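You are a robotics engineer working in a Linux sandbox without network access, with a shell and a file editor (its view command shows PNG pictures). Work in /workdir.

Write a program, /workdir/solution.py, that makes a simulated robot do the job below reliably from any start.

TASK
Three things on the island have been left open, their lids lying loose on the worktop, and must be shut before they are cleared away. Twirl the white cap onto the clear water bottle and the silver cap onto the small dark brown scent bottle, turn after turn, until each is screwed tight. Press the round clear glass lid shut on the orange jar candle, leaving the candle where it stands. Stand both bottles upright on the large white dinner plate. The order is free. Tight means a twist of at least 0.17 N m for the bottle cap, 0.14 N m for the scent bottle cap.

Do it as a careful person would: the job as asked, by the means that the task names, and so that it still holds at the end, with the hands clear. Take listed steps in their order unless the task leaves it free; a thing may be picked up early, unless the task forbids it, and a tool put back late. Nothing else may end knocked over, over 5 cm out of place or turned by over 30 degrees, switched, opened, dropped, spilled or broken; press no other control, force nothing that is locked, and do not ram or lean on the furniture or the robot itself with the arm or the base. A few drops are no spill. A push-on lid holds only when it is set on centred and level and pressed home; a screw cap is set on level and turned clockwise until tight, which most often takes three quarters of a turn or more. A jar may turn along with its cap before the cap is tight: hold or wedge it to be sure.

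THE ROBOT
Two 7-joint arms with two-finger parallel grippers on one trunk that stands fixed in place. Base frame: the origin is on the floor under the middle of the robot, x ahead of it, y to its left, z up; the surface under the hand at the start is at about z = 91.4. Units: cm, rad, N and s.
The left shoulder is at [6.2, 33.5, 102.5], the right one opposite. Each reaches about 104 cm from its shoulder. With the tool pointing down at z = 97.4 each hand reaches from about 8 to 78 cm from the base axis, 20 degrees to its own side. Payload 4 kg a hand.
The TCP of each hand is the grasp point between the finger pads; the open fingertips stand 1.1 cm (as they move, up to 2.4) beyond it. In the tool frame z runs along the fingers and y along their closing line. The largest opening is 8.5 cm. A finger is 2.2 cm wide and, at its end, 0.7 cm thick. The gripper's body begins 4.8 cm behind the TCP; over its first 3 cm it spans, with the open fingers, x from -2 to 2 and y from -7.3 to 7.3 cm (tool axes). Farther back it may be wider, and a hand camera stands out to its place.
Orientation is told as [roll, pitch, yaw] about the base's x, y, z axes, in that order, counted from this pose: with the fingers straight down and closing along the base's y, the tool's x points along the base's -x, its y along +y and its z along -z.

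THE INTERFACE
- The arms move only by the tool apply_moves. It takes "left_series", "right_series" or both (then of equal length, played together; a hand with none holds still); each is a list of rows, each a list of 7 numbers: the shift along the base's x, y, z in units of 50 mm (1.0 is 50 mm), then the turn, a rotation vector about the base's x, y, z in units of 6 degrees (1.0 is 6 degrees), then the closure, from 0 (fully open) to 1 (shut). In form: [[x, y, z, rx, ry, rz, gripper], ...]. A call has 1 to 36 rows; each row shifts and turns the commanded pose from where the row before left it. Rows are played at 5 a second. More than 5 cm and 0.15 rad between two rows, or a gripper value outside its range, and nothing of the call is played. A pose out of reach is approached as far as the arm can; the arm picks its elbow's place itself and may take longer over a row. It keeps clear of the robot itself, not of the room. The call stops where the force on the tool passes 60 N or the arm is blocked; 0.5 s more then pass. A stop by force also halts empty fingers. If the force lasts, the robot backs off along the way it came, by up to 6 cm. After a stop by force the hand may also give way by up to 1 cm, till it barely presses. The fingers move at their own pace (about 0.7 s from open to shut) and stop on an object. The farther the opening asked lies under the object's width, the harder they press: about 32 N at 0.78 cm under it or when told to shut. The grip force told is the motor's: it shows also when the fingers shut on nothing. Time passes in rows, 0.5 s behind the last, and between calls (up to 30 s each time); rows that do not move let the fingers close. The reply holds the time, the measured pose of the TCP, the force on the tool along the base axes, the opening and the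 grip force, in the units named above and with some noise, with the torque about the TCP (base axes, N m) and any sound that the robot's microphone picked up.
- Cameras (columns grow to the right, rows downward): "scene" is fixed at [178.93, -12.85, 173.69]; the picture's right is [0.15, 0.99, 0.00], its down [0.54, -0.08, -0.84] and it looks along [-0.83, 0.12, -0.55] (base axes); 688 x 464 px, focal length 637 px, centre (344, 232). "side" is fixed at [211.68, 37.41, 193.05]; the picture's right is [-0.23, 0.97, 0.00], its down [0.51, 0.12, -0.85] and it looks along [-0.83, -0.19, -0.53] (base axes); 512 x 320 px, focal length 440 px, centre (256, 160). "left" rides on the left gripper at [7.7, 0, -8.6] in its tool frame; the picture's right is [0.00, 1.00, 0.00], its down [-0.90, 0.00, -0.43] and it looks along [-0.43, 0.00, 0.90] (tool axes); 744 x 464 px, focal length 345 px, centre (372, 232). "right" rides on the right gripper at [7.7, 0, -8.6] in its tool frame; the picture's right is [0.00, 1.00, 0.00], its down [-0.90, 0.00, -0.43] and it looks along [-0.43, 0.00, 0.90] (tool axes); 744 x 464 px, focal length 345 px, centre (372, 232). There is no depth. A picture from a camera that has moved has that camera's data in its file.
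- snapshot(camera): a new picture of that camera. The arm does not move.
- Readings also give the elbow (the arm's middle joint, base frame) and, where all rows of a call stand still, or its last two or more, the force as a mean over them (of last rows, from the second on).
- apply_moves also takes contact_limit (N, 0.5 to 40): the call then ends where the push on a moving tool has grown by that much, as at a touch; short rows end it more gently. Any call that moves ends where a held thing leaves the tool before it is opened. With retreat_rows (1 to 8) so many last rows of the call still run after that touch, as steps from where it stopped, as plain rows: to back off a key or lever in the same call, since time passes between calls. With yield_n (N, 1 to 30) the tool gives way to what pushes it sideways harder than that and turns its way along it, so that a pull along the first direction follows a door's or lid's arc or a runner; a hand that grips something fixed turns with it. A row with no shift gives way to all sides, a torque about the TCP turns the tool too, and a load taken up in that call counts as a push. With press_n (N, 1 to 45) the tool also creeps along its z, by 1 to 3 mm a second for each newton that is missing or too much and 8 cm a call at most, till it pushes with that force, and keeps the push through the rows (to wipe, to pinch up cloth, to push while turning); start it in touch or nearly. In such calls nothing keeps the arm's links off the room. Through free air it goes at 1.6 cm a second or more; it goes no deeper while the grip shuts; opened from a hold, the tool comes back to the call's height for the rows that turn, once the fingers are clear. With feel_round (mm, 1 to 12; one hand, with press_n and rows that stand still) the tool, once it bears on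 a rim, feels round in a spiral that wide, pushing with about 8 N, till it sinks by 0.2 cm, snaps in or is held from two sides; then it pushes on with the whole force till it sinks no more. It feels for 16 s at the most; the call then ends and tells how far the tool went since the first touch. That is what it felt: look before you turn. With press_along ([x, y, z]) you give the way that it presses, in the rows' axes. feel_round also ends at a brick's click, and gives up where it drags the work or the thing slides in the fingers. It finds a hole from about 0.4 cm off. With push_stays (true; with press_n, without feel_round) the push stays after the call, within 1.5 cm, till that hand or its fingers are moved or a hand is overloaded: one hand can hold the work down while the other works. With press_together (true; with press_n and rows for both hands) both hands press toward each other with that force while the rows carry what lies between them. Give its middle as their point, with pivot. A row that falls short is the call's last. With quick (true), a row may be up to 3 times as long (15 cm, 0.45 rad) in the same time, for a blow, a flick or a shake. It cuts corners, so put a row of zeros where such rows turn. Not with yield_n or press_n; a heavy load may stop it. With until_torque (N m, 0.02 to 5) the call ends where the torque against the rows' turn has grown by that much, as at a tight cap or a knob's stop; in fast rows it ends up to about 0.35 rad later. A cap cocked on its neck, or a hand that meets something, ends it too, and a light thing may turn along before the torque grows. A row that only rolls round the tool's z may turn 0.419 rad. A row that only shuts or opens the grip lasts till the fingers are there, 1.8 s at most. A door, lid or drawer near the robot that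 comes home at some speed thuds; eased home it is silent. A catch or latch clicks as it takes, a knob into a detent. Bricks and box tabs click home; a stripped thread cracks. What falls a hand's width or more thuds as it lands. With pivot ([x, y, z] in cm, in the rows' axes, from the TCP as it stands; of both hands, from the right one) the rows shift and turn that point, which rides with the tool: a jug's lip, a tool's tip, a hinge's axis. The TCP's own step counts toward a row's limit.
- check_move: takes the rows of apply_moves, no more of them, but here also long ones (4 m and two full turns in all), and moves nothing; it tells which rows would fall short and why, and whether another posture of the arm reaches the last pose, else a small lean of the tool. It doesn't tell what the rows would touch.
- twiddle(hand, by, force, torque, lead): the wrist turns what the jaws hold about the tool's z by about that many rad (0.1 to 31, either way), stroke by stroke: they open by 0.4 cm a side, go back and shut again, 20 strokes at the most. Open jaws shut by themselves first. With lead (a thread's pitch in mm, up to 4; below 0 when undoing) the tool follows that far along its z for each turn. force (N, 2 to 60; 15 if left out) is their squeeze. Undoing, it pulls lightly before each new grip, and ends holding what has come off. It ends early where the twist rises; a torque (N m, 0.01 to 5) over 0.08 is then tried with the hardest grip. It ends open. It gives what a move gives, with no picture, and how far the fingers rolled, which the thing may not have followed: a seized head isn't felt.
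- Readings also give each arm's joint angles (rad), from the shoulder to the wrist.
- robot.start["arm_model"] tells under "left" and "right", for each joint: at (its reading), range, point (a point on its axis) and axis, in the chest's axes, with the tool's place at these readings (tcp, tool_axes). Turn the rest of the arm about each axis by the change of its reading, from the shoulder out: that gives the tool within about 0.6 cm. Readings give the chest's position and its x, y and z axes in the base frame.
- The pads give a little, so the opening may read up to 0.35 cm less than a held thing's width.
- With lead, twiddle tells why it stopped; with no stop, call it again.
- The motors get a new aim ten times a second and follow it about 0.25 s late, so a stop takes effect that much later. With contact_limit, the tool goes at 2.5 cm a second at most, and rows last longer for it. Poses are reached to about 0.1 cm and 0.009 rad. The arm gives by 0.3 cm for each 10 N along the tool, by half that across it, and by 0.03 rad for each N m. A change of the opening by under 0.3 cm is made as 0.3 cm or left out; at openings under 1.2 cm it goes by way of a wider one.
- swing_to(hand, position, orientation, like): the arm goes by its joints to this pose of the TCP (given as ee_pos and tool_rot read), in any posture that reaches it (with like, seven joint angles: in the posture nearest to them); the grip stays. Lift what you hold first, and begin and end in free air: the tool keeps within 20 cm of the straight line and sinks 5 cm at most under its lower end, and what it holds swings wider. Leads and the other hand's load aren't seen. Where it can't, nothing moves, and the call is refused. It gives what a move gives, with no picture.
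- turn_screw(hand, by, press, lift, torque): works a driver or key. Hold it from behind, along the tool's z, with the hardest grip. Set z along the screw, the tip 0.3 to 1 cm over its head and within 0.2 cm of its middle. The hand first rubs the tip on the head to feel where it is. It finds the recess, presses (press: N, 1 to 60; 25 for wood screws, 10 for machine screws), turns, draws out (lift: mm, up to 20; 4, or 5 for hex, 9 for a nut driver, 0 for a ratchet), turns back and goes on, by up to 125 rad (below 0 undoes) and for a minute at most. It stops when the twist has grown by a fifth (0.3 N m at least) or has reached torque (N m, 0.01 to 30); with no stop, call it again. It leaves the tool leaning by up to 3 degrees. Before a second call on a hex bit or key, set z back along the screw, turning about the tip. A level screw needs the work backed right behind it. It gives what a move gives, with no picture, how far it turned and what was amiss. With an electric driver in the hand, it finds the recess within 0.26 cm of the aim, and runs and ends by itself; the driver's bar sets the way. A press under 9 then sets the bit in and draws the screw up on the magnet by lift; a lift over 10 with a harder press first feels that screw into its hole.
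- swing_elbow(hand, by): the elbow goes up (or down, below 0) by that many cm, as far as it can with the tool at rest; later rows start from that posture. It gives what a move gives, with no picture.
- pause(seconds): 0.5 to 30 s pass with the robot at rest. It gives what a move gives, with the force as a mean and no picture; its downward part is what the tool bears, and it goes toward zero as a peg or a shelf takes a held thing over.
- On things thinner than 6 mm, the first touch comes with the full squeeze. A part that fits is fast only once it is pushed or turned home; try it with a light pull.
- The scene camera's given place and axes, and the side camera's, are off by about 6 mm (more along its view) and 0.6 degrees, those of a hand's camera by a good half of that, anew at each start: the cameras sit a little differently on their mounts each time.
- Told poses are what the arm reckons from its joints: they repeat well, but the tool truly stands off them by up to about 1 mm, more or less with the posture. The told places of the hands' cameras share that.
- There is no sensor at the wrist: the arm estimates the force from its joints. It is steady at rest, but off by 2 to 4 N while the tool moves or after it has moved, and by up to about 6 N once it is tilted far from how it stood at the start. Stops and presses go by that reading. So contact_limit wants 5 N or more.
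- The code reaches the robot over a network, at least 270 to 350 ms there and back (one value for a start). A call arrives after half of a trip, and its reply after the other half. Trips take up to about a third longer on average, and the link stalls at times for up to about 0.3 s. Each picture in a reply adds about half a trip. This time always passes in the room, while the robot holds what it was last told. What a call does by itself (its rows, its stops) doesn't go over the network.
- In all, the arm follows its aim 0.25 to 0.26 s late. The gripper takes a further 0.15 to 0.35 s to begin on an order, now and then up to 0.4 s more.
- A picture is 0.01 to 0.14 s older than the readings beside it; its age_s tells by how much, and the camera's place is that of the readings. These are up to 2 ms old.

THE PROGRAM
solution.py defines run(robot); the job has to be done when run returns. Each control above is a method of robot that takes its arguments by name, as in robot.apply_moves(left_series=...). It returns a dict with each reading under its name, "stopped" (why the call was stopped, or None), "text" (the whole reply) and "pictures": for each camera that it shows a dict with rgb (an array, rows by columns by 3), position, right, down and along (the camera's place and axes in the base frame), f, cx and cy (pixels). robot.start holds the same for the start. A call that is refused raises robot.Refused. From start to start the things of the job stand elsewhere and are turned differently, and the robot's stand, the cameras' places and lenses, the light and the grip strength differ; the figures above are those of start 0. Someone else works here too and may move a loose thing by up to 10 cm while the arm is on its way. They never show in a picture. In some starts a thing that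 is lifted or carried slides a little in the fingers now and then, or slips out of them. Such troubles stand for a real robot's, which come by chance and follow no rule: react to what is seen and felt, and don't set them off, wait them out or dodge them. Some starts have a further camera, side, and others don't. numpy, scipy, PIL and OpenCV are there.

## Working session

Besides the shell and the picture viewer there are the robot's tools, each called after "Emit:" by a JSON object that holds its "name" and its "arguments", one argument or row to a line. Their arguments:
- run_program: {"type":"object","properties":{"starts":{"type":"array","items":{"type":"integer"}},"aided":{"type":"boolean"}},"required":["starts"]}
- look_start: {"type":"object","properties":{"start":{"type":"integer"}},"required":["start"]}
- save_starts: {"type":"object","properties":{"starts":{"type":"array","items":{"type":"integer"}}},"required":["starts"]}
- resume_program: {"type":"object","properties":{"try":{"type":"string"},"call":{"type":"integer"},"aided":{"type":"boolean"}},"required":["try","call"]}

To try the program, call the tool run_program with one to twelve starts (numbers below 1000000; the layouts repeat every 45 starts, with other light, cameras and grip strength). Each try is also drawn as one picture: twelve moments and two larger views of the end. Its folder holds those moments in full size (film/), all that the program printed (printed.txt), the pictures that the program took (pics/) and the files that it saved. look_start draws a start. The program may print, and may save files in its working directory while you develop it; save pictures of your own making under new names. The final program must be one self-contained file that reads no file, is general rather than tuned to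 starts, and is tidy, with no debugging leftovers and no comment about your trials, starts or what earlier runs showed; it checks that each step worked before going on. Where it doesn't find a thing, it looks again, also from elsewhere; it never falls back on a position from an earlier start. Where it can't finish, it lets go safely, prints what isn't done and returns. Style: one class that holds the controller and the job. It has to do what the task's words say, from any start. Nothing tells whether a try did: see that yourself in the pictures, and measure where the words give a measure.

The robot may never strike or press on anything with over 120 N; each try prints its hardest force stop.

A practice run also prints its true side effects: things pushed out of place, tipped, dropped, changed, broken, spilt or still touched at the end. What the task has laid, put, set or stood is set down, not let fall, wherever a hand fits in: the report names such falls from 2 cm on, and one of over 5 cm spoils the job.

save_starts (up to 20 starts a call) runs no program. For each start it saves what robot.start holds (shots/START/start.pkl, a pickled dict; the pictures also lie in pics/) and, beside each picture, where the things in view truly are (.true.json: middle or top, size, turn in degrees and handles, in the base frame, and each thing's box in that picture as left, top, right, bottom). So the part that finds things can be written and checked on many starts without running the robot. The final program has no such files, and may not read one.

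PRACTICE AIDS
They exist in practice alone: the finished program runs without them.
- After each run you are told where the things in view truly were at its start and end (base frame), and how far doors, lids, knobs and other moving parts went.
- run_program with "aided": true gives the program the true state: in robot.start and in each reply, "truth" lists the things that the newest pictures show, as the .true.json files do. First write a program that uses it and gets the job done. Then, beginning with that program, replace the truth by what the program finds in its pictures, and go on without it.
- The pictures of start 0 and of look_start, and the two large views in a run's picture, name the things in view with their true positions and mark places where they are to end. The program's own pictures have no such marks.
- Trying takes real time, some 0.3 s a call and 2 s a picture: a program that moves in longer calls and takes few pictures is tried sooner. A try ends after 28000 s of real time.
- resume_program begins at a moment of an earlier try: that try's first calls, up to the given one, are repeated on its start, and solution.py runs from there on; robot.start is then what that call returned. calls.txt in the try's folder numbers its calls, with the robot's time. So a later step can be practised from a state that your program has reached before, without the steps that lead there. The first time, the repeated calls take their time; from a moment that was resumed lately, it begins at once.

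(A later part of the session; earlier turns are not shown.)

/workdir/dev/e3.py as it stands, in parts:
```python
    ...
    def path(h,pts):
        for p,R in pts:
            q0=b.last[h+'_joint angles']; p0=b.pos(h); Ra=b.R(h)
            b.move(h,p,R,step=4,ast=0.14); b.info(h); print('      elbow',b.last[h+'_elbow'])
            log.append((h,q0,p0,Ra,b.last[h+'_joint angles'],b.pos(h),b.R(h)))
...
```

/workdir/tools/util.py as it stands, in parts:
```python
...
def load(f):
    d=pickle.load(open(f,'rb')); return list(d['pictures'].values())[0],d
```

```bash
cd /workdir; grep -E "Setback|GAVE|MOVED|SLIDE|MISS|sunk|screwed|REFUSED|done|snap" runs/012_start*/printed.txt | cut -c1-170
```

```text
runs/012_start1/printed.txt:MISS [ 0.17 -0.05  0.  ]
runs/012_start1/printed.txt:sunk [-0.04  0.01  0.01]
runs/012_start1/printed.txt:sunk [ 0.29 -0.37  0.66]
runs/012_start1/printed.txt:screwed [ 0.34 -0.37  0.93] 4.41]
runs/012_start1/printed.txt:MOVED jar candle [44.6  6.9 91.4] [47.1 11.6 91.4] tilt 0 t 123.5
runs/012_start1/printed.txt:Setback: ['jar candle'] has moved
runs/012_start1/printed.txt:MISS [ 0.27 -0.1   0.  ]
runs/012_start1/printed.txt:sunk [0.   0.01 0.05]
runs/012_start1/printed.txt:sunk [ 0.2  -0.05  1.09]
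runs/012_start1/printed.txt:screwed [ 0.16 -0.07  1.4 ] 1.49]
runs/012_start1/printed.txt:MISS [0.25 0.   0.27]
runs/012_start1/printed.txt:lid sunk [-0.07 -0.05  0.64]
runs/012_start1/printed.txt:  #193 t=445 apply_moves l {'contact_limit': 6.0} p=[47.72, 11.31, 106.44] w=0.00 gf=28 F=[-2.3, 0.6, 2.6] Tz=0.03 q=[0.5, 0.3, -0.0, 1.5, 0.0
runs/012_start1/printed.txt:The job is done.
runs/012_start20/printed.txt:MISS [0.21 0.06 0.  ]
runs/012_start20/printed.txt:sunk [-0.   -0.01 -0.11]
runs/012_start20/printed.txt:sunk [0.37 0.26 0.54]
runs/012_start20/printed.txt:screwed [0.34 0.22 0.8 ] .09]
runs/012_start20/printed.txt:SLIDE water bottle -0.68 1
runs/012_start20/printed.txt:Setback: the water bottle found nothing to stand on
runs/012_start20/printed.txt:Setback: the left hand does not hold the scent bottle as it should
runs/012_start20/printed.txt:GAVE UP the left hand did not arrive: it fell short
runs/012_start22/printed.txt:MISS [-0.    0.18  0.  ]
runs/012_start22/printed.txt:sunk [-0.07  0.03 -0.01]
runs/012_start22/printed.txt:sunk [ 0.03 -0.02 -0.01]
runs/012_start22/printed.txt:MISS [0. 0. 0.]
runs/012_start22/printed.txt:sunk [ 0.08 -0.05  0.71]
runs/012_start22/printed.txt:screwed [ 0.12 -0.07  0.89] 142.5]
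runs/012_start22/printed.txt:MISS [ 0.08 -0.16  0.  ]
runs/012_start22/printed.txt:sunk [-0.05 -0.01  0.03]
runs/012_start22/printed.txt:sunk [ 0.07 -0.13  1.06]
runs/012_start22/printed.txt:screwed [ 0.14 -0.15  1.43] 134.0]
runs/012_start22/printed.txt:MISS [ 0.52  0.   -0.09]
runs/012_start22/printed.txt:lid sunk [ 0.1  -0.05  0.01]
runs/012_start22/printed.txt:  #169 t=391 apply_moves r {'press_n': 20, 'press_along': [0, 0, -1]} p=[85.55, -12.9, 106.3] w=0.00 gf=21 F=[-3.6, -0.8, 18.6] Tz=0.14 q=[0.
runs/012_start22/printed.txt:Setback: the right hand did not arrive: it fell short
runs/012_start22/printed.txt:The job is done.
runs/012_start41/printed.txt:MISS [ 0.14 -0.15  0.  ]
runs/012_start41/printed.txt:sunk [ 0.06 -0.09  0.68]
runs/012_start41/printed.txt:screwed [ 0.11 -0.09  0.94] 4.6]
runs/012_start41/printed.txt:MISS [-0.1   0.19  0.  ]
runs/012_start41/printed.txt:sunk [-0.01 -0.01  0.99]
runs/012_start41/printed.txt:screwed [-0.06 -0.01  1.3 ] 3.8]
runs/012_start41/printed.txt:MISS [ 0.17 -0.   -0.47]
runs/012_start41/printed.txt:lid sunk [ 0.07  0.04 -0.29]
runs/012_start41/printed.txt:  #157 t=336 apply_moves r {'press_n': 20, 'press_along': [0, 0, -1]} p=[69.42, -10.03, 106.38] w=0.00 gf=34 F=[-1.1, -0.4, 19.5] Tz=-0.06 q=
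runs/012_start41/printed.txt:Setback: the right hand did not arrive: it fell short
runs/012_start41/printed.txt:The job is done.
runs/012_start6/printed.txt:MISS [-0.15  0.01  0.  ]
runs/012_start6/printed.txt:sunk [-0.02 -0.04 -0.04]
runs/012_start6/printed.txt:sunk [-0.01  0.32  0.6 ]
runs/012_start6/printed.txt:screwed [-0.04  0.32  0.86] .61]
runs/012_start6/printed.txt:MISS [-0.06  0.23  0.  ]
runs/012_start6/printed.txt:sunk [0.05 0.1  1.05]
runs/012_start6/printed.txt:screwed [0.04 0.04 1.27] .69]
runs/012_start6/printed.txt:MISS [0.08 0.   0.2 ]
runs/012_start6/printed.txt:lid sunk [-0.03 -0.03  0.93]
runs/012_start6/printed.txt:  #172 t=379 apply_moves r {'contact_limit': 6.0} p=[65.61, -22.18, 106.45] w=0.00 gf=26 F=[-0.9, 2.0, 1.9] Tz=0.05 q=[0.2, 0.6, -0.0, 1.0, 0.
runs/012_start6/printed.txt:The job is done.
runs/012_start9/printed.txt:MISS [-0.22 -0.17  0.  ]
runs/012_start9/printed.txt:sunk [-0.01 -0.06  0.11]
runs/012_start9/printed.txt:sunk [-0.34 -0.11  0.73]
runs/012_start9/printed.txt:screwed [-0.21 -0.11  1.05] .91]
runs/012_start9/printed.txt:SLIDE water bottle -0.41 2
runs/012_start9/printed.txt:Setback: the water bottle found nothing to stand on
runs/012_start9/printed.txt:SLIDE scent bottle 2.91 0
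runs/012_start9/printed.txt:MISS [-0.19 -0.18  0.  ]
runs/012_start9/printed.txt:sunk [0.06 0.03 0.02]
runs/012_start9/printed.txt:sunk [-0.18 -0.19  1.08]
runs/012_start9/printed.txt:screwed [-0.28 -0.1   1.36] 3.5]
runs/012_start9/printed.txt:MISS [-0.33  0.    0.35]
runs/012_start9/printed.txt:lid sunk [ 0.03 -0.15  0.34]
runs/012_start9/printed.txt:  #189 t=401 apply_moves r {'contact_limit': 6.0} p=[59.09, -15.19, 106.45] w=0.00 gf=24 F=[-1.5, -0.5, 0.9] Tz=0.05 q=[0.4, 0.5, 0.2, 1.2, -0
runs/012_start9/printed.txt:The job is done.
```

```bash
cd /workdir; ls runs/012_start1 | head -80; cat > tools/track.py <<'EOF'
import sys, glob, pickle
run, name = sys.argv[1], sys.argv[2]
for f in sorted(glob.glob(f"runs/{run}/s_*.pkl")):
    d = pickle.load(open(f, "rb"))
    t = d["truth"].get(name)
    if t: print(f.split("/")[-1], d["state"]["clock"], t["centre"], t["yaw"], t["tilt"])
EOF
python tools/track.py 012_start1 "jar candle" | head -30; sed -n 35,48p runs/012_start1/calls.txt | cut -c1-200
```

```text
calls.txt
film
film.png
pics
printed.txt
s_002_left_survey.pkl
s_004_left_survey.pkl
s_007_right_survey.pkl
s_009_right_survey.pkl
s_010_scene_survey.pkl
s_011_side_survey.pkl
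s_014_left_watch.pkl
s_015_scene_watch.pkl
s_017_left_confirm-water-bottle.pkl
s_020_left_note-water-bottle.pkl
s_023_right_watch.pkl
s_024_scene_watch.pkl
s_026_right_confirm-white-cap.pkl
s_031_right_note-water-bottle.pkl
s_033_right_note-white-cap.pkl
s_036_right_note-white-cap.pkl
s_038_right_note-white-cap.pkl
s_043_left_watch.pkl
s_044_scene_watch.pkl
s_046_left_watch.pkl
s_047_scene_watch.pkl
s_048_left_note-water-bottle.pkl
s_053_left_note-water-bottle.pkl
s_056_left_survey.pkl
s_058_left_survey.pkl
s_062_right_survey.pkl
s_064_right_survey.pkl
s_065_scene_survey.pkl
s_066_side_survey.pkl
s_068_right_watch.pkl
s_069_scene_watch.pkl
s_071_right_confirm-water-bottle.pkl
s_075_right_watch.pkl
s_076_scene_watch.pkl
s_077_right_note-water-bottle.pkl
s_079_right_watch.pkl
s_080_scene_watch.pkl
s_081_right_note-water-bottle.pkl
s_086_right_note-water-bottle.pkl
s_091_left_watch.pkl
s_092_scene_watch.pkl
s_094_left_confirm-scent-bottle.pkl
s_099_left_watch.pkl
s_100_scene_watch.pkl
s_101_left_note-scent-bottle.pkl
s_105_left_note-scent-bottle.pkl
s_110_right_watch.pkl
s_111_scene_watch.pkl
s_113_right_confirm-scent-bottle.pkl
s_117_right_note-scent-bottle.pkl
s_120_left_watch.pkl
s_121_scene_watch.pkl
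s_123_left_confirm-silver-cap.pkl
s_128_left_note-scent-bottle.pkl
s_130_left_note-silver-cap.pkl
s_133_left_note-silver-cap.pkl
s_135_left_note-silver-cap.pkl
s_140_right_watch.pkl
s_141_scene_watch.pkl
s_142_right_note-scent-bottle.pkl
s_144_right_watch.pkl
s_145_scene_watch.pkl
s_146_right_note-scent-bottle.pkl
s_151_right_note-scent-bottle.pkl
s_155_right_confirm-jar-candle.pkl
s_157_right_confirm-glass-lid.pkl
s_160_right_watch.pkl
s_161_scene_watch.pkl
s_163_right_confirm-glass-lid.pkl
s_168_right_note-glass-lid.pkl
s_171_right_watch.pkl
s_172_scene_watch.pkl
s_173_right_confirm-jar-candle.pkl
s_174_right_note-glass-lid.pkl
s_176_right_note-glass-lid.pkl
s_002_left_survey.pkl 5.0 [44.6, 6.9, 97.1] 172.0 0
s_004_left_survey.pkl 7.7 [44.6, 6.9, 97.1] 172.0 0
s_007_right_survey.pkl 17.6 [44.6, 6.9, 97.1] 172.0 0
s_009_right_survey.pkl 20.3 [44.6, 6.9, 97.1] 172.0 0
s_010_scene_survey.pkl 20.3 [44.6, 6.9, 97.1] 172.0 0
s_011_side_survey.pkl 20.3 [44.6, 6.9, 97.1] 172.0 0
s_014_left_watch.pkl 32.8 [44.6, 6.9, 97.1] 172.0 0
s_015_scene_watch.pkl 32.8 [44.6, 6.9, 97.1] 172.0 0
s_017_left_confirm-water-bottle.pkl 36.0 [44.6, 6.9, 97.1] 172.0 0
s_020_left_note-water-bottle.pkl 40.8 [44.6, 6.9, 97.1] 172.0 0
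s_023_right_watch.pkl 50.3 [44.6, 6.9, 97.1] 172.0 0
s_024_scene_watch.pkl 50.3 [44.6, 6.9, 97.1] 172.0 0
s_026_right_confirm-white-cap.pkl 53.8 [44.6, 6.9, 97.1] 172.0 0
s_031_right_note-water-bottle.pkl 64.6 [44.6, 6.9, 97.1] 172.0 0
s_033_right_note-white-cap.pkl 67.2 [44.6, 6.9, 97.1] 172.0 0
s_036_right_note-white-cap.pkl 79.7 [44.6, 6.9, 97.1] 172.0 0
s_038_right_note-white-cap.pkl 110.5 [44.6, 6.9, 97.1] 172.0 0
s_043_left_watch.pkl 123.5 [47.1, 11.6, 97.1] -148.0 0
s_044_scene_watch.pkl 123.5 [47.1, 11.6, 97.1] -148.0 0
s_046_left_watch.pkl 126.6 [47.1, 11.6, 97.1] -149.0 0
s_047_scene_watch.pkl 126.6 [47.1, 11.6, 97.1] -149.0 0
s_048_left_note-water-bottle.pkl 126.6 [47.1, 11.6, 97.1] -149.0 0
s_053_left_note-water-bottle.pkl 137.3 [47.1, 11.6, 97.1] -149.0 0
s_056_left_survey.pkl 148.0 [47.1, 11.6, 97.1] -149.0 0
s_058_left_survey.pkl 150.8 [47.1, 11.6, 97.1] -149.0 0
s_062_right_survey.pkl 162.0 [47.1, 11.6, 97.1] -149.0 0
s_064_right_survey.pkl 164.6 [47.1, 11.6, 97.1] -149.0 0
s_065_scene_survey.pkl 164.6 [47.1, 11.6, 97.1] -149.0 0
s_066_side_survey.pkl 164.6 [47.1, 11.6, 97.1] -149.0 0
s_068_right_watch.pkl 172.6 [47.1, 11.6, 97.1] -149.0 0
35 79.7 s apply_moves
36 80.1 s snapshot
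37 110.5 s twiddle
38 110.9 s snapshot
39 112.6 s apply_moves
40 114.1 s apply_moves
41 118.5 s swing_to
42 123.5 s apply_moves
43 123.9 s snapshot
44 124.5 s snapshot
45 126.6 s apply_moves
46 127.0 s snapshot
47 127.6 s snapshot
48 128.2 s snapshot
```

View /workdir/runs/012_start1/film.png

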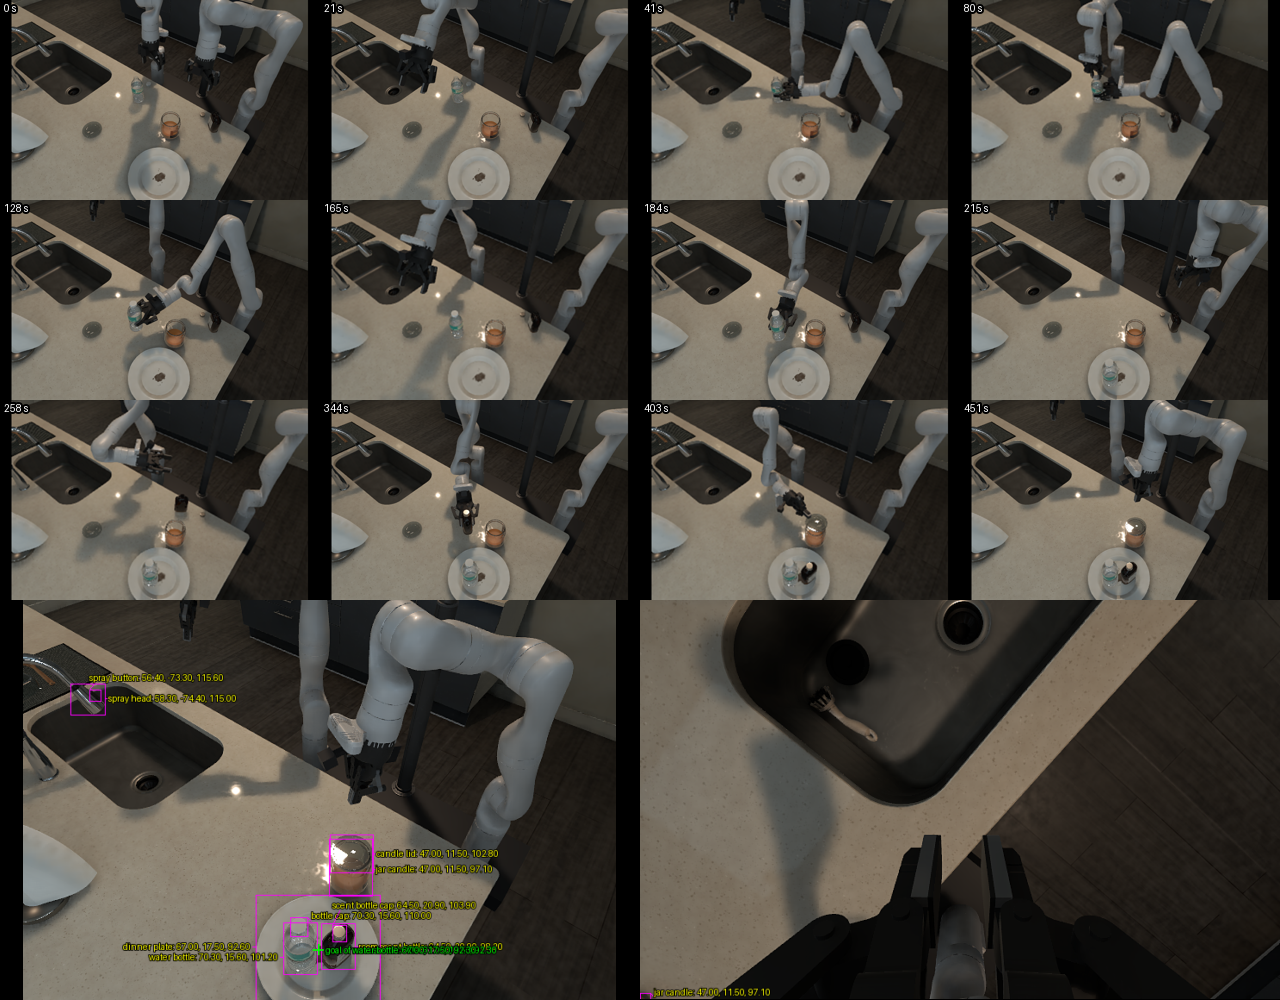

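```bash
cd /workdir; ls runs/012_start1/film; cat tools/show.py; python - <<'EOF'
import pickle, cv2, numpy as np
def ld(f):
    d = pickle.load(open(f,"rb")); return cv2.imdecode(d["pic"]["rgb"],1)[:,:,::-1], d
a,d = ld("runs/012_start1/s_044_scene_watch.pkl")
b,e = ld("runs/012_start1/s_047_scene_watch.pkl")
print(d["state"]["left_tool_rot"], d["state"]["left_ee_pos"], d["state"]["left_elbow"])
im = np.hstack([cv2.resize(x[120:400,230:560],None,fx=2.5,fy=2.5,interpolation=cv2.INTER_CUBIC) for x in (a,b)])
cv2.imwrite("view/a.png", np.clip(im*1.4,0,255).astype(np.uint8))
EOF
```

```text
00_0s.png
01_21s.png
02_41s.png
03_80s.png
04_128s.png
05_165s.png
06_184s.png
07_215s.png
08_258s.png
09_344s.png
10_403s.png
11_451s.png
import sys,pickle,cv2,numpy as np
# usage: show.py cols scale pkl...
n=int(sys.argv[1]); sc=float(sys.argv[2]); ims=[]
for f in sys.argv[3:]:
    d=pickle.load(open(f,'rb')); im=cv2.imdecode(d['pic']['rgb'],1)[:,:,::-1]
    im=cv2.resize(np.ascontiguousarray(im),(int(744*sc),int(464*sc)),interpolation=cv2.INTER_AREA)
    cv2.putText(im,'/'.join(f.split('/')[-2:]),(4,14),0,0.45,(0,255,255),1); ims.append(im)
while len(ims)%n: ims.append(ims[0]*0)
cv2.imwrite('view/a.png',np.vstack([np.hstack(ims[i:i+n]) for i in range(0,len(ims),n)]))
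[0.008, 1.363, 2.595] [58.3, 1.57, 105.84] [18.4, 19.21, 140.31]
```

View /workdir/view/a.png

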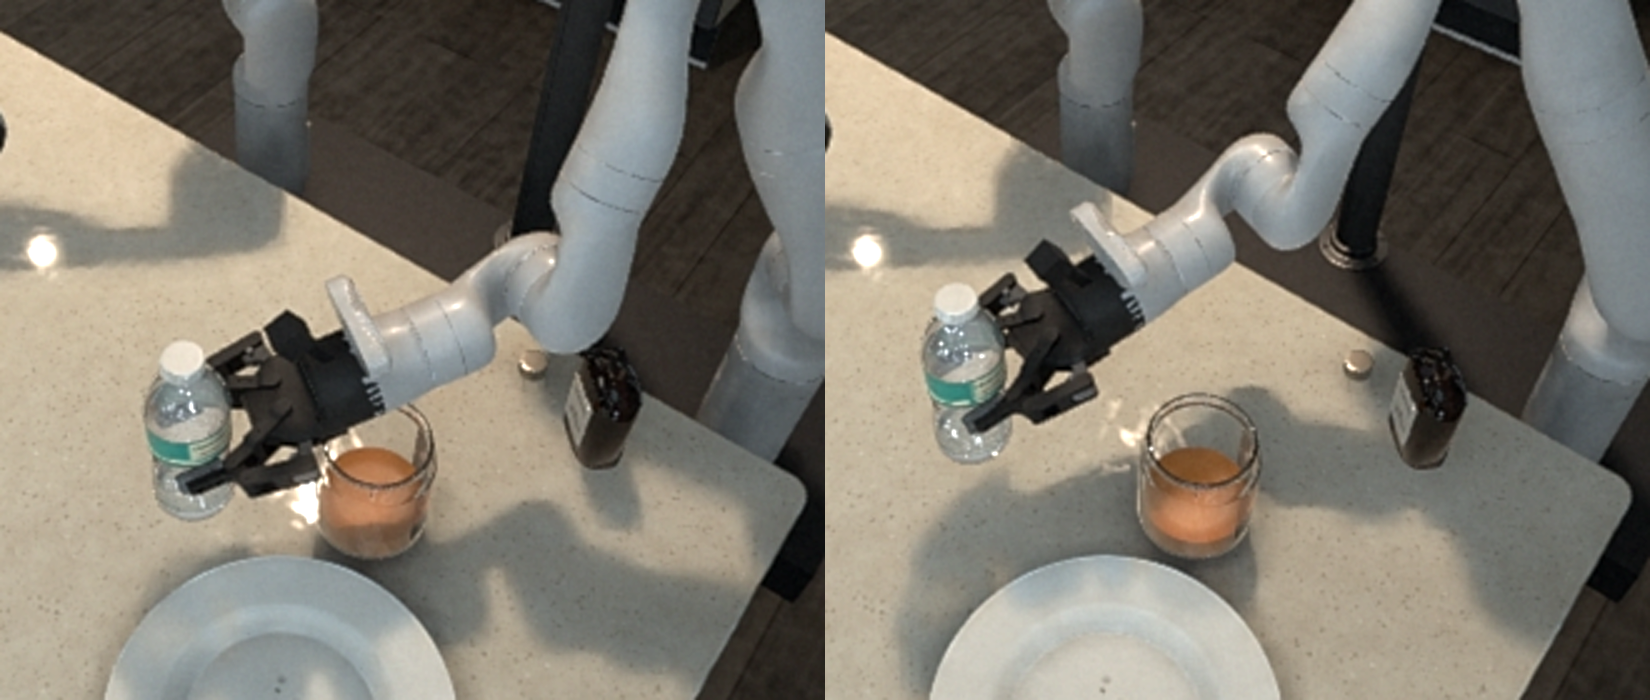

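```bash
cd /workdir; cp solution.py old/aided_v2.py; cat > solution.py <<'EOF'
import numpy as np
from scipy.spatial.transform import Rotation
def run(robot):
    st = robot.start
    g = 1 - (6.1-0.8)/8.53
    def mv(d, pace=1.0, **o):
        d = np.array(d, float); n = int(np.linalg.norm(d)/pace)+1
        r = robot.apply_moves(left_series=[[*(d/n/5), 0,0,0, g]]*n, **o)
        return r
    def candle():
        r = robot.snapshot(camera="scene")
        return [t["centre"] for t in r["truth"] if t["name"] == "jar candle"][0]
    r = mv([0,0,0])
    p = np.array(r["left_ee_pos"]); R = Rotation.from_euler("xyz", r["left_tool_rot"]).as_matrix() @ np.diag([-1.,1,-1])
    print(p, R[:,2], r["left_ft_force"], candle())
    h = R[:,2]*[1,1,0]; h /= np.linalg.norm(h); l = np.array([-h[1], h[0], 0])
    r = mv([0,0,5]); print(r["left_ee_pos"], r["left_ft_force"], candle())
    for back, lat in ((14.75, 2.8), (12, 0), (16, 0), (20, 0), (24, 0), (30, 0)):
        c = np.array(candle())
        goal = c + back*h - lat*l; goal[2] = 110
        r = mv(goal - np.array(r["left_ee_pos"]), 2.0)
        r = mv([0,0,-9.5], 0.3, contact_limit=6.0)
        print(back, lat, r["left_ee_pos"], r["left_ft_force"], r["stopped"], candle())
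        r = mv([0,0,110-r["left_ee_pos"][2]], 2.0)
EOF
```

```text
(no output)
```

Emit:
{"name": "resume_program", "arguments": {
  "try": "012_start1",
  "call": 42,
  "aided": true
}}

```text
start 1: the program ran to its end; ended at 188 s after 34 calls; force stops 0; side effects: jar candle was pushed out of place; water bottle is still touched; picture: runs/013_start1/film.png
truly, at the start (base frame, cm): room scent bottle middle [28.1, 23.3, 97.6], turned 45.0 degrees; jar candle middle [44.6, 6.9, 97.1], turned 172.0 degrees; dinner plate middle [67.0, 17.5, 92.6], turned -4.0 degrees; water bottle middle [38.6, -21.1, 100.5], turned 159.0 degrees; scent bottle cap middle [24.6, 15.0, 92.2], turned -90.0 degrees; bottle cap middle [24.6, -25.0, 92.0], turned -90.0 degrees
truly, at the end (base frame, cm): room scent bottle middle [28.1, 23.3, 97.6], turned 45.0 degrees; jar candle middle [47.4, 11.6, 97.1], turned -148.0 degrees; dinner plate middle [67.0, 17.5, 92.6], turned -4.0 degrees; water bottle middle [73.1, -4.3, 111.2], turned 176.0 degrees; bottle cap middle [72.3, -3.7, 120.0], turned 134.0 degrees; candle lid middle [70.0, -25.0, 92.5], turned -90.0 degrees; spray button middle [56.4, -73.3, 115.6], slid to -0.0 (shut 0.0, open 0.3); spray head middle [58.3, -74.4, 115.0], slid to -0.0 (shut 0.0, open 7.0); paper towel middle [93.7, -40.7, 107.1], its own corners [[100.0, -40.9, 93.9], [86.5, -38.8, 93.3], [95.5, -49.1, 116.3], [99.8, -40.8, 121.4]], 20% lying open
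truly, parts that move: spray button slides from 0 (shut) to 3 (open) mm: -0 at the start, -0 to -0 on the way, -0 at the end; spray head slides from 0 (shut) to 70 (open) mm: -0 at the start, -0 to -0 on the way, -0 at the end
[ 58.27   1.58 105.85] [ 0.83106659 -0.51727438 -0.20434174] [3.6, -6.2, 4.4] [47.1, 11.6, 97.1]
[58.23, 1.5, 110.82] [2.5, -2.9, 2.3] [47.1, 11.7, 97.1]
14.75 2.8 [58.22, 1.54, 105.95] [3.3, -3.7, 5.6] stopped in row 16 (left hand): the force on the tool changed by as much as was asked; the commanded pose now lies on the row's line, as far along as the tool got [47.1, 11.7, 97.1]
12 0 [57.24, 5.36, 103.15] [3.0, -4.7, 4.2] stopped in row 25 (left hand): the force on the tool changed by as much as was asked; the commanded pose now lies on the row's line, as far along as the tool got [47.1, 11.7, 97.1]
16 0 [60.73, 3.21, 105.6] [4.3, -4.7, 3.5] stopped in row 17 (left hand): the force on the tool changed by as much as was asked; the commanded pose now lies on the row's line, as far along as the tool got [47.1, 11.7, 97.1]
20 0 [64.1, 1.09, 103.04] [3.3, -3.9, 2.5] stopped in row 26 (left hand): the force on the tool changed by as much as was asked; the commanded pose now lies on the row's line, as far along as the tool got [47.1, 11.7, 97.1]
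24 0 [67.83, -1.22, 103.36] [2.1, -2.3, 2.5] stopped in row 32 (left hand): the arm was blocked (hand on something outside); the commanded pose is now the measured one [47.3, 11.5, 97.2]
30 0 [73.13, -4.45, 104.19] [3.2, -3.3, 2.8] stopped in row 32 (left hand): the arm was blocked (hand on something outside); the commanded pose is now the measured one [47.6, 11.5, 97.2]
```

```bash
cd /workdir; cp old/aided_v2.py solution.py; python tools/show.py 3 0.8 runs/012_start{1,20,22}/s_002* runs/012_start{1,20,22}/s_004* runs/012_start{1,20,22}/s_007* runs/012_start{1,20,22}/s_009*; cat tools/ortho.py tools/util.py
```

```text
import sys,pickle,cv2,numpy as np
sys.path.insert(0,'tools'); from util import *
def ld(f):
    d=pickle.load(open(f,'rb')); d['pic']['rgb']=cv2.imdecode(d['pic']['rgb'],1); 
    for k in ('position','right','down','along'): d['pic'][k]=np.array(d['pic'][k],float)
    return d
def ortho(c,x,y,z,half,n=600):
    g=np.linspace(half,-half,n); X,Y=np.meshgrid(x+g,y+g,indexing='ij')
    uv=proj(c,np.stack([X,Y,np.full_like(X,z)],-1)).astype(np.float32)
    return cv2.remap(c['rgb'],uv[...,0]-.5,uv[...,1]-.5,cv2.INTER_CUBIC)
if __name__=='__main__':
    ims=[]
    for f in ['runs/011_start36/s_005_left_survey.pkl','runs/011_start35/s_005_left_survey.pkl']:
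        d=ld(f); t=d['truth']['dinner plate']['centre']
        im=ortho(d['pic'],t[0],t[1],92.1,15)[:,:,::-1].copy(); im=cv2.convertScaleAbs(im,alpha=2.5,beta=-150)
        for r in (6,7,8,9,10): 
            for a in (0,90,180,270): cv2.ellipse(im,(300,300),(r*20,r*20),0,a-4,a+4,(0,0,255),1)
        ims.append(im)
    cv2.imwrite('view/a.png',np.hstack(ims))
import pickle,cv2,numpy as np,glob
def proj(c,P):
    d=np.asarray(P,float)-c['position']
    z=d@c['along']
    return np.stack([c['cx']+c['f']*(d@c['right'])/z,c['cy']+c['f']*(d@c['down'])/z],-1)
def circ(x,y,z,r,n=90):
    a=np.linspace(0,2*np.pi,n)
    return np.stack([x+r*np.cos(a),y+r*np.sin(a),np.full(n,z)],1)
def load(f):
    d=pickle.load(open(f,'rb')); return list(d['pictures'].values())[0],d
```

View /workdir/view/a.png

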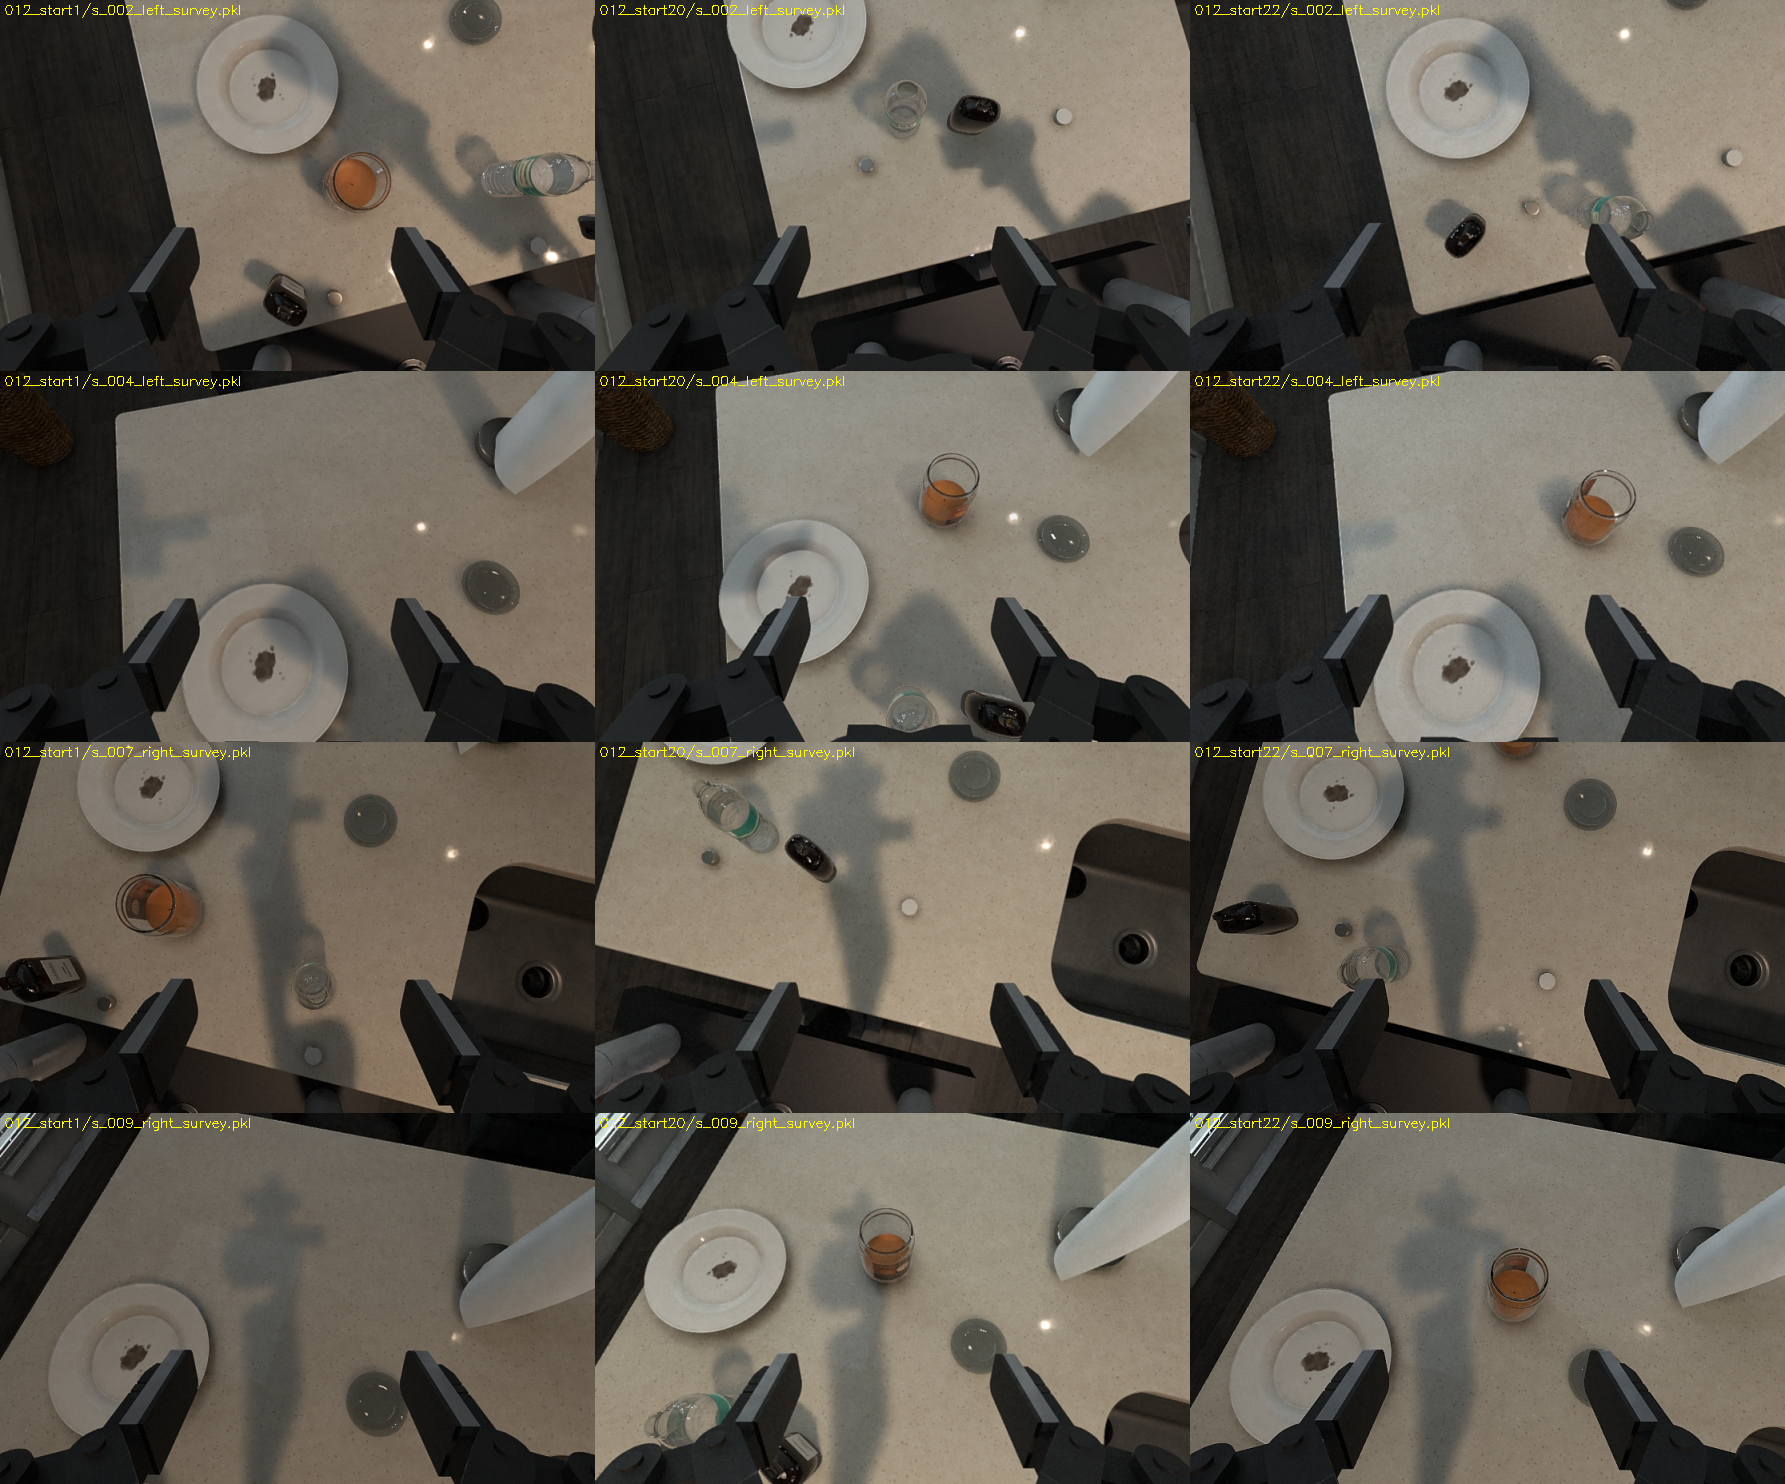

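```bash
cd /workdir; python tools/show.py 3 0.8 runs/012_start1/s_{014,017,020,023,026,031,091,094,110,113,123,128}_*
```

```text
(no output)
```

View /workdir/view/a.png

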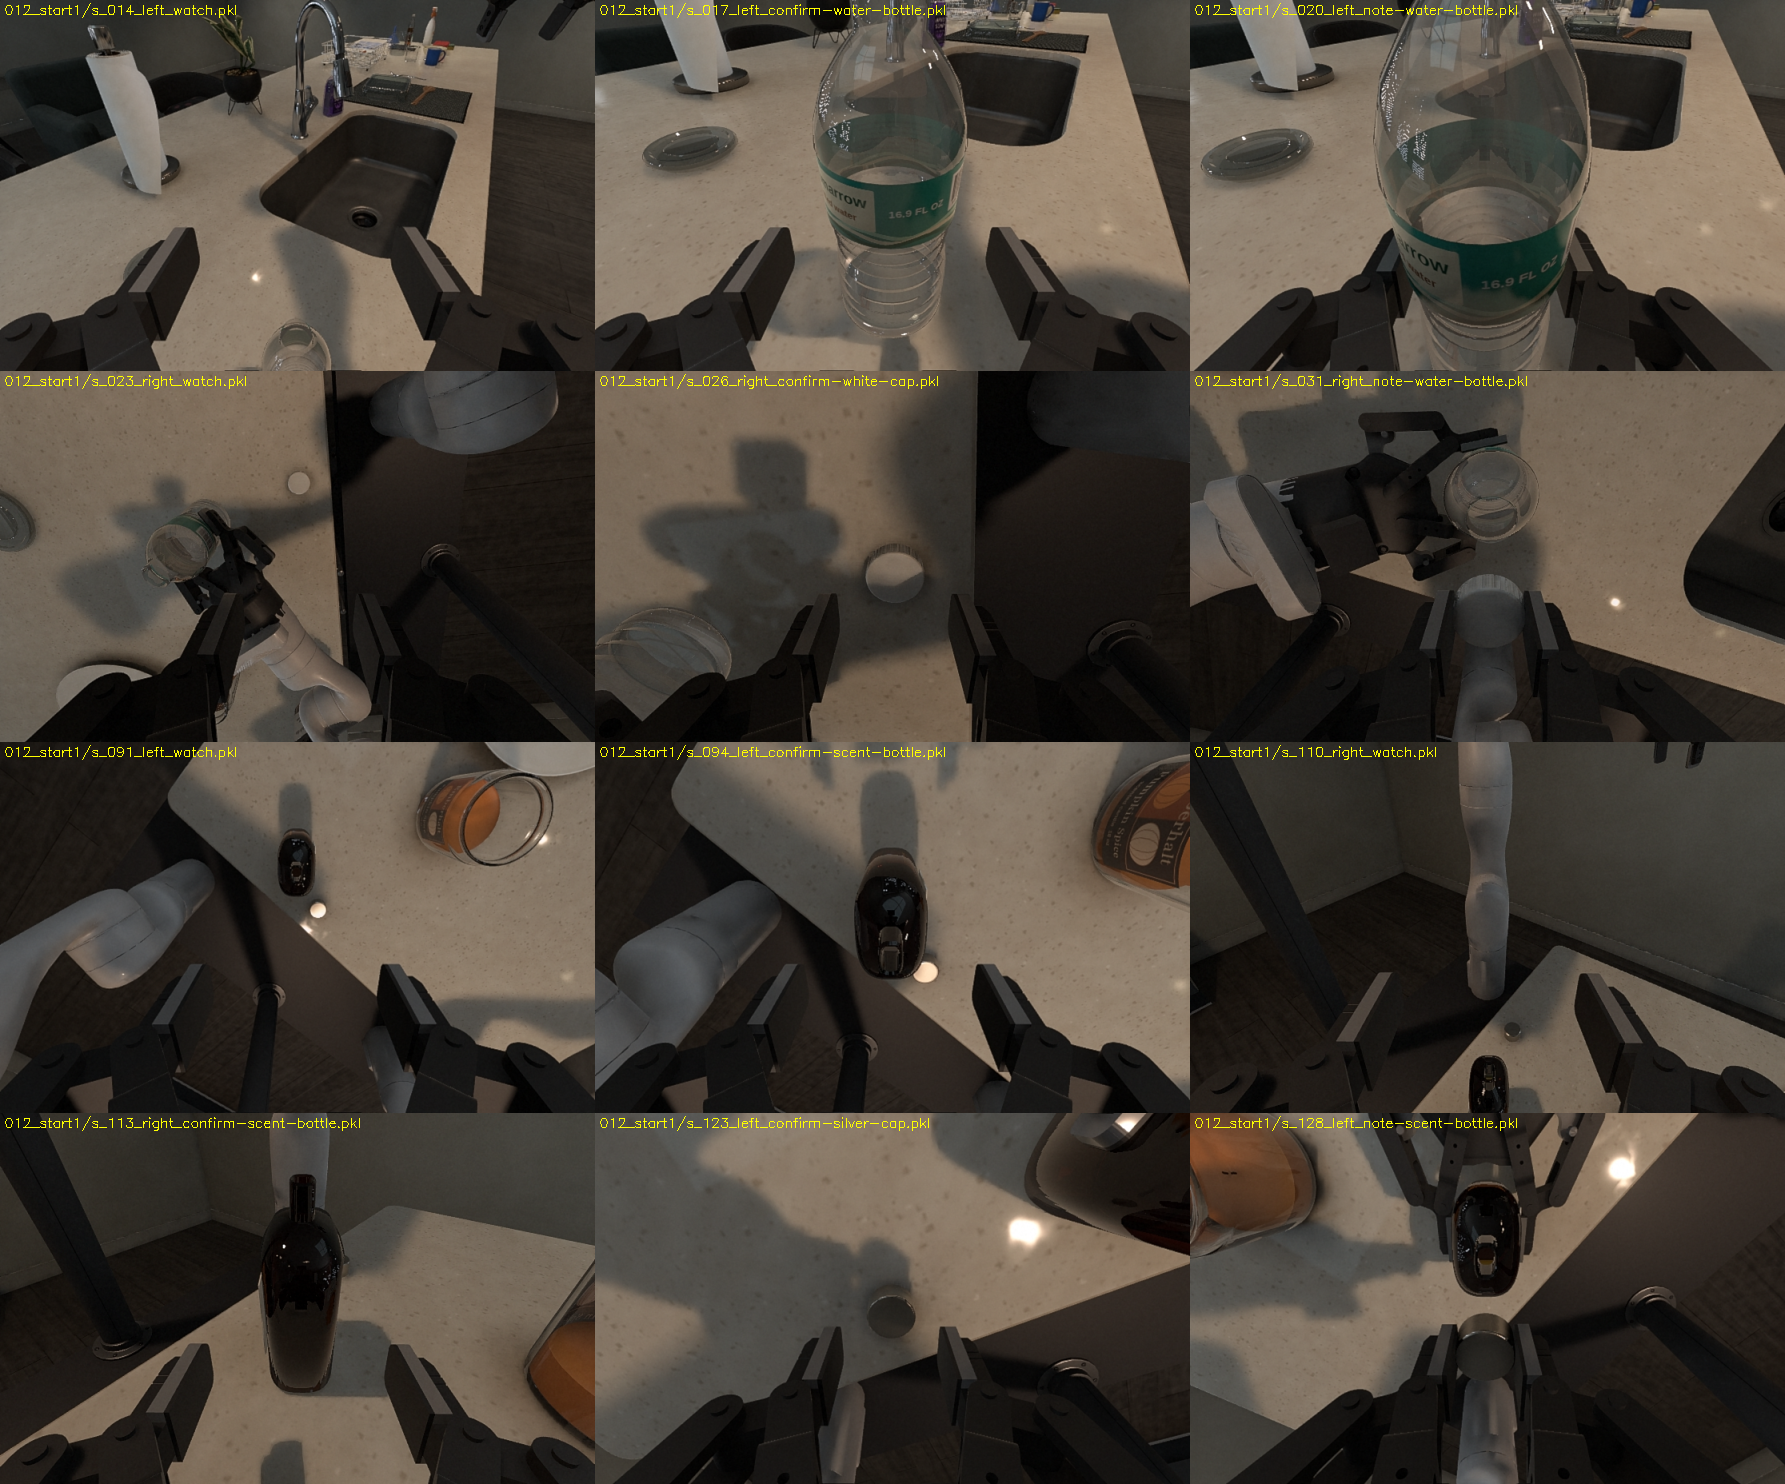

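```bash
cd /workdir; mkdir -p dev; cat > dev/data.py <<'EOF'
import sys, glob, pickle, cv2, numpy as np
def pic(p):
    p = dict(p); p["rgb"] = cv2.imdecode(p["rgb"], 1); return p
def ld(f):
    d = pickle.load(open(f, "rb")); d["pic"] = pic(d["pic"]); d["file"] = f; return d
def start(run):
    s = pickle.load(open(f"runs/{run}/start_state.pkl", "rb"))
    s["pictures"] = {c: pic(p) for c, p in pickle.load(open(f"runs/{run}/start_pics.pkl", "rb")).items()}
    return s
def shots(run, pat="*"):
    return [ld(f) for f in sorted(glob.glob(f"runs/{run}/s_*{pat}*.pkl"))]
RUNS = sorted(p.split("/")[1] for p in glob.glob("runs/*/start_pics.pkl"))
EOF
cat > dev/cal0.py <<'EOF'
import sys, time, itertools; sys.path.insert(0, "dev")
from data import *
from scipy.optimize import least_squares
from collections import namedtuple
WORKTOP = 91.4
Camera = namedtuple("Camera", "place axes f centre")
def spin(v): return cv2.Rodrigues(np.asarray(v, float))[0]
def camera_of(p, offset=np.zeros(6)):
    axes = np.array([p["right"], p["down"], p["along"]])
    return Camera(np.array(p["position"]) + offset[:3] @ axes, spin(offset[3:]) @ axes, p["f"], np.array([p["cx"], p["cy"]]) - 0.5)
def project(c, P):
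    l = (P - c.place) @ c.axes.T
    return c.centre + c.f * l[..., :2] / np.maximum(l[..., 2:], 1e-3)
def ground(c, uv, z=WORKTOP):
    rays = np.column_stack([(uv - c.centre) / c.f, np.ones(len(uv))]) @ c.axes
    return c.place + rays * (z - c.place[2]) / rays[:, 2:]
def sample(im, uv):
    return cv2.remap(im, uv.astype(np.float32), None, cv2.INTER_LINEAR)
def calibrate(pictures, verbose=False):
    step, size, reach = 0.1, 50, 20
    grid = np.moveaxis(np.mgrid[15:105:step, -45:45:step, WORKTOP:WORKTOP + 1], 0, -1)[:, :, 0]
    flats = []
    for p in pictures:
        grey = np.log(p["rgb"].mean(axis=2, dtype=np.float32) + 10)
        flat = sample(grey, project(camera_of(p), grid))
        fine = cv2.GaussianBlur(flat, None, 1.0) - cv2.GaussianBlur(flat, None, 3.0)
        flats.append((fine, cv2.dilate(np.abs(fine), np.ones((9, 9))) < 0.06, flat > np.log(40)))
    pairs = []
    for i, j in itertools.combinations(range(len(pictures)), 2):
        (a, ma, ba), (b, mb, bb) = flats[i], flats[j]
        good = ma & mb & ba & bb
        found = []
        for r in range(reach, a.shape[0] - size - reach, size):
            for c in range(reach, a.shape[1] - size - reach, size):
                if good[r:r + size, c:c + size].mean() < 0.98: continue
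                ncc = cv2.matchTemplate(b[r - reach:r + size + reach, c - reach:c + size + reach], a[r:r + size, c:c + size], cv2.TM_CCOEFF_NORMED)
                y, x = np.unravel_index(ncc.argmax(), ncc.shape)
                if ncc[y, x] < 0.4 or not (0 < y < 2 * reach and 0 < x < 2 * reach): continue
                dy = 0.5 * (ncc[y - 1, x] - ncc[y + 1, x]) / (ncc[y - 1, x] - 2 * ncc[y, x] + ncc[y + 1, x])
                dx = 0.5 * (ncc[y, x - 1] - ncc[y, x + 1]) / (ncc[y, x - 1] - 2 * ncc[y, x] + ncc[y, x + 1])
                P = grid[r + size // 2, c + size // 2]
                found.append((P, P + step * np.array([y + dy - reach, x + dx - reach, 0]), ncc[y, x]))
        if verbose: print("  pair", i, j, len(found), np.round(np.median([f[2] for f in found]), 2) if found else "")
        if found:
            pairs.append((i, j, project(camera_of(pictures[i]), np.array([f[0] for f in found])), project(camera_of(pictures[j]), np.array([f[1] for f in found]))))
    prior = np.array([0.3] * 3 + [0.006] * 3)
    def res(u):
        cams = [camera_of(p, u * prior) for p in pictures]
        return np.concatenate([u] + [(ground(cams[i], a) - ground(cams[j], b))[:, :2].ravel() / 0.08 for i, j, a, b in pairs])
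    fit = least_squares(res, np.zeros(6), loss="soft_l1")
    fit = least_squares(res, fit.x, loss="cauchy")
    if verbose: print("  before", np.median(np.abs(res(np.zeros(6))[6:])) * 0.08, "after", np.median(np.abs(fit.fun[6:])) * 0.08)
    return fit.x * prior
if __name__ == "__main__":
    out = {}
    for run in RUNS:
        s = start(run)
        for hand in ("left", "right"):
            t = time.time()
            pics = [s["pictures"][hand]] + [d["pic"] for d in shots(run, hand + "_survey")[:2]]
            out[run, hand] = off = calibrate(pics, True)
            print(run, hand, off[:3].round(2), np.degrees(off[3:]).round(2), round(time.time() - t, 1))
    pickle.dump(out, open("dev/offsets.pkl", "wb"))
EOF
python dev/cal0.py
```

```text
  pair 0 1 10 0.62
  pair 0 2 6 0.71
  pair 1 2 5 0.6
  before 0.17752518926511307 after 0.05834448162344241
012_start1 left [ 0.2   0.13 -0.03] [-0.06  0.15 -0.12] 0.3
  pair 0 1 1 0.4
  pair 0 2 3 0.63
  pair 1 2 0 
  before 0.6704202719622634 after 0.010686178184158734
012_start1 right [-0.18 -0.04  0.58] [-0.07  0.12  0.11] 0.1
  pair 0 1 8 0.8
  pair 0 2 1 0.87
  pair 1 2 2 0.74
  before 0.4599485102891343 after 0.023081073691860965
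012_start20 left [-0.47  0.23 -0.49] [-0.11 -0.21  0.34] 0.2
  pair 0 1 12 0.53
  pair 0 2 8 0.56
  pair 1 2 4 0.52
  before 0.5083774713469271 after 0.012441580758986603
012_start20 right [-0.16 -0.33 -0.09] [-0.11 -0.01  0.15] 0.1
  pair 0 1 6 0.58
  pair 0 2 7 0.48
  pair 1 2 2 0.48
  before 1.0367570725991344 after 0.013041023749461367
012_start22 left [-0.05  0.26  0.19] [0.37 0.24 0.03] 0.1
  pair 0 1 0 
  pair 0 2 0 
  pair 1 2 0 
  before nan after nan
012_start22 right [0. 0. 0.] [0. 0. 0.] 0.1
  pair 0 1 1 0.42
  pair 0 2 0 
  pair 1 2 2 0.57
  before 0.08592537785179033 after 0.006603282667829724
012_start41 left [ 0.25 -0.12 -0.  ] [-0.14 -0.36  0.17] 0.1
  pair 0 1 0 
  pair 0 2 0 
  pair 1 2 1 0.41
  before 0.3013546007616128 after 0.010134113628858188
012_start41 right [-0.    0.04  0.65] [ 0.02 -0.08  0.19] 0.1
  pair 0 1 1 0.76
  pair 0 2 2 0.73
  pair 1 2 0 
  before 0.5052639218355379 after 0.009403072343424412
012_start6 left [-0.03  0.12  0.62] [0.36 0.13 0.32] 0.1
  pair 0 1 0 
  pair 0 2 0 
  pair 1 2 0 
  before nan after nan
012_start6 right [0. 0. 0.] [0. 0. 0.] 0.1
  pair 0 1 2 0.7
  pair 0 2 1 0.44
  pair 1 2 2 0.56
  before 0.25212728612503277 after 0.021125511083738502
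012_start9 left [0.03 0.23 0.45] [-0.07 -0.13  0.05] 0.1
  pair 0 1 2 0.45
  pair 0 2 0 
  pair 1 2 0 
  before 0.4459223947321789 after 0.013354530410826015
012_start9 right [ 0.08  0.2  -0.01] [ 0.14 -0.05  0.01] 0.1
numpy/_core/fromnumeric.py:3860: RuntimeWarning: Mean of empty slice.
  return _methods._mean(a, axis=axis, dtype=dtype,
numpy/_core/_methods.py:144: RuntimeWarning: invalid value encountered in scalar divide
  ret = ret.dtype.type(ret / rcount)
```

```bash
cd /workdir; cat > dev/t1.py <<'EOF'
import sys; sys.path.insert(0, "dev")
from cal0 import *
rows=[]
for run,hand in (("012_start22","right"),("012_start20","left")):
    s = start(run)
    pics = [s["pictures"][hand]] + [d["pic"] for d in shots(run, hand + "_survey")[:2]]
    grid = np.moveaxis(np.mgrid[30:85:0.1, -35:25:0.1, WORKTOP:WORKTOP + 1], 0, -1)[:, :, 0]
    ims=[]
    for p in pics:
        grey = np.log(p["rgb"].mean(axis=2, dtype=np.float32) + 10)
        flat = sample(grey, project(camera_of(p), grid))
        fine = cv2.GaussianBlur(flat, None, 1.0) - cv2.GaussianBlur(flat, None, 3.0)
        ims.append(np.clip(128+fine*4000,0,255).astype(np.uint8))
    rows.append(np.hstack(ims))
cv2.imwrite("view/a.png", np.vstack(rows))
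EOF
python dev/t1.py
```

```text
(no output)
```

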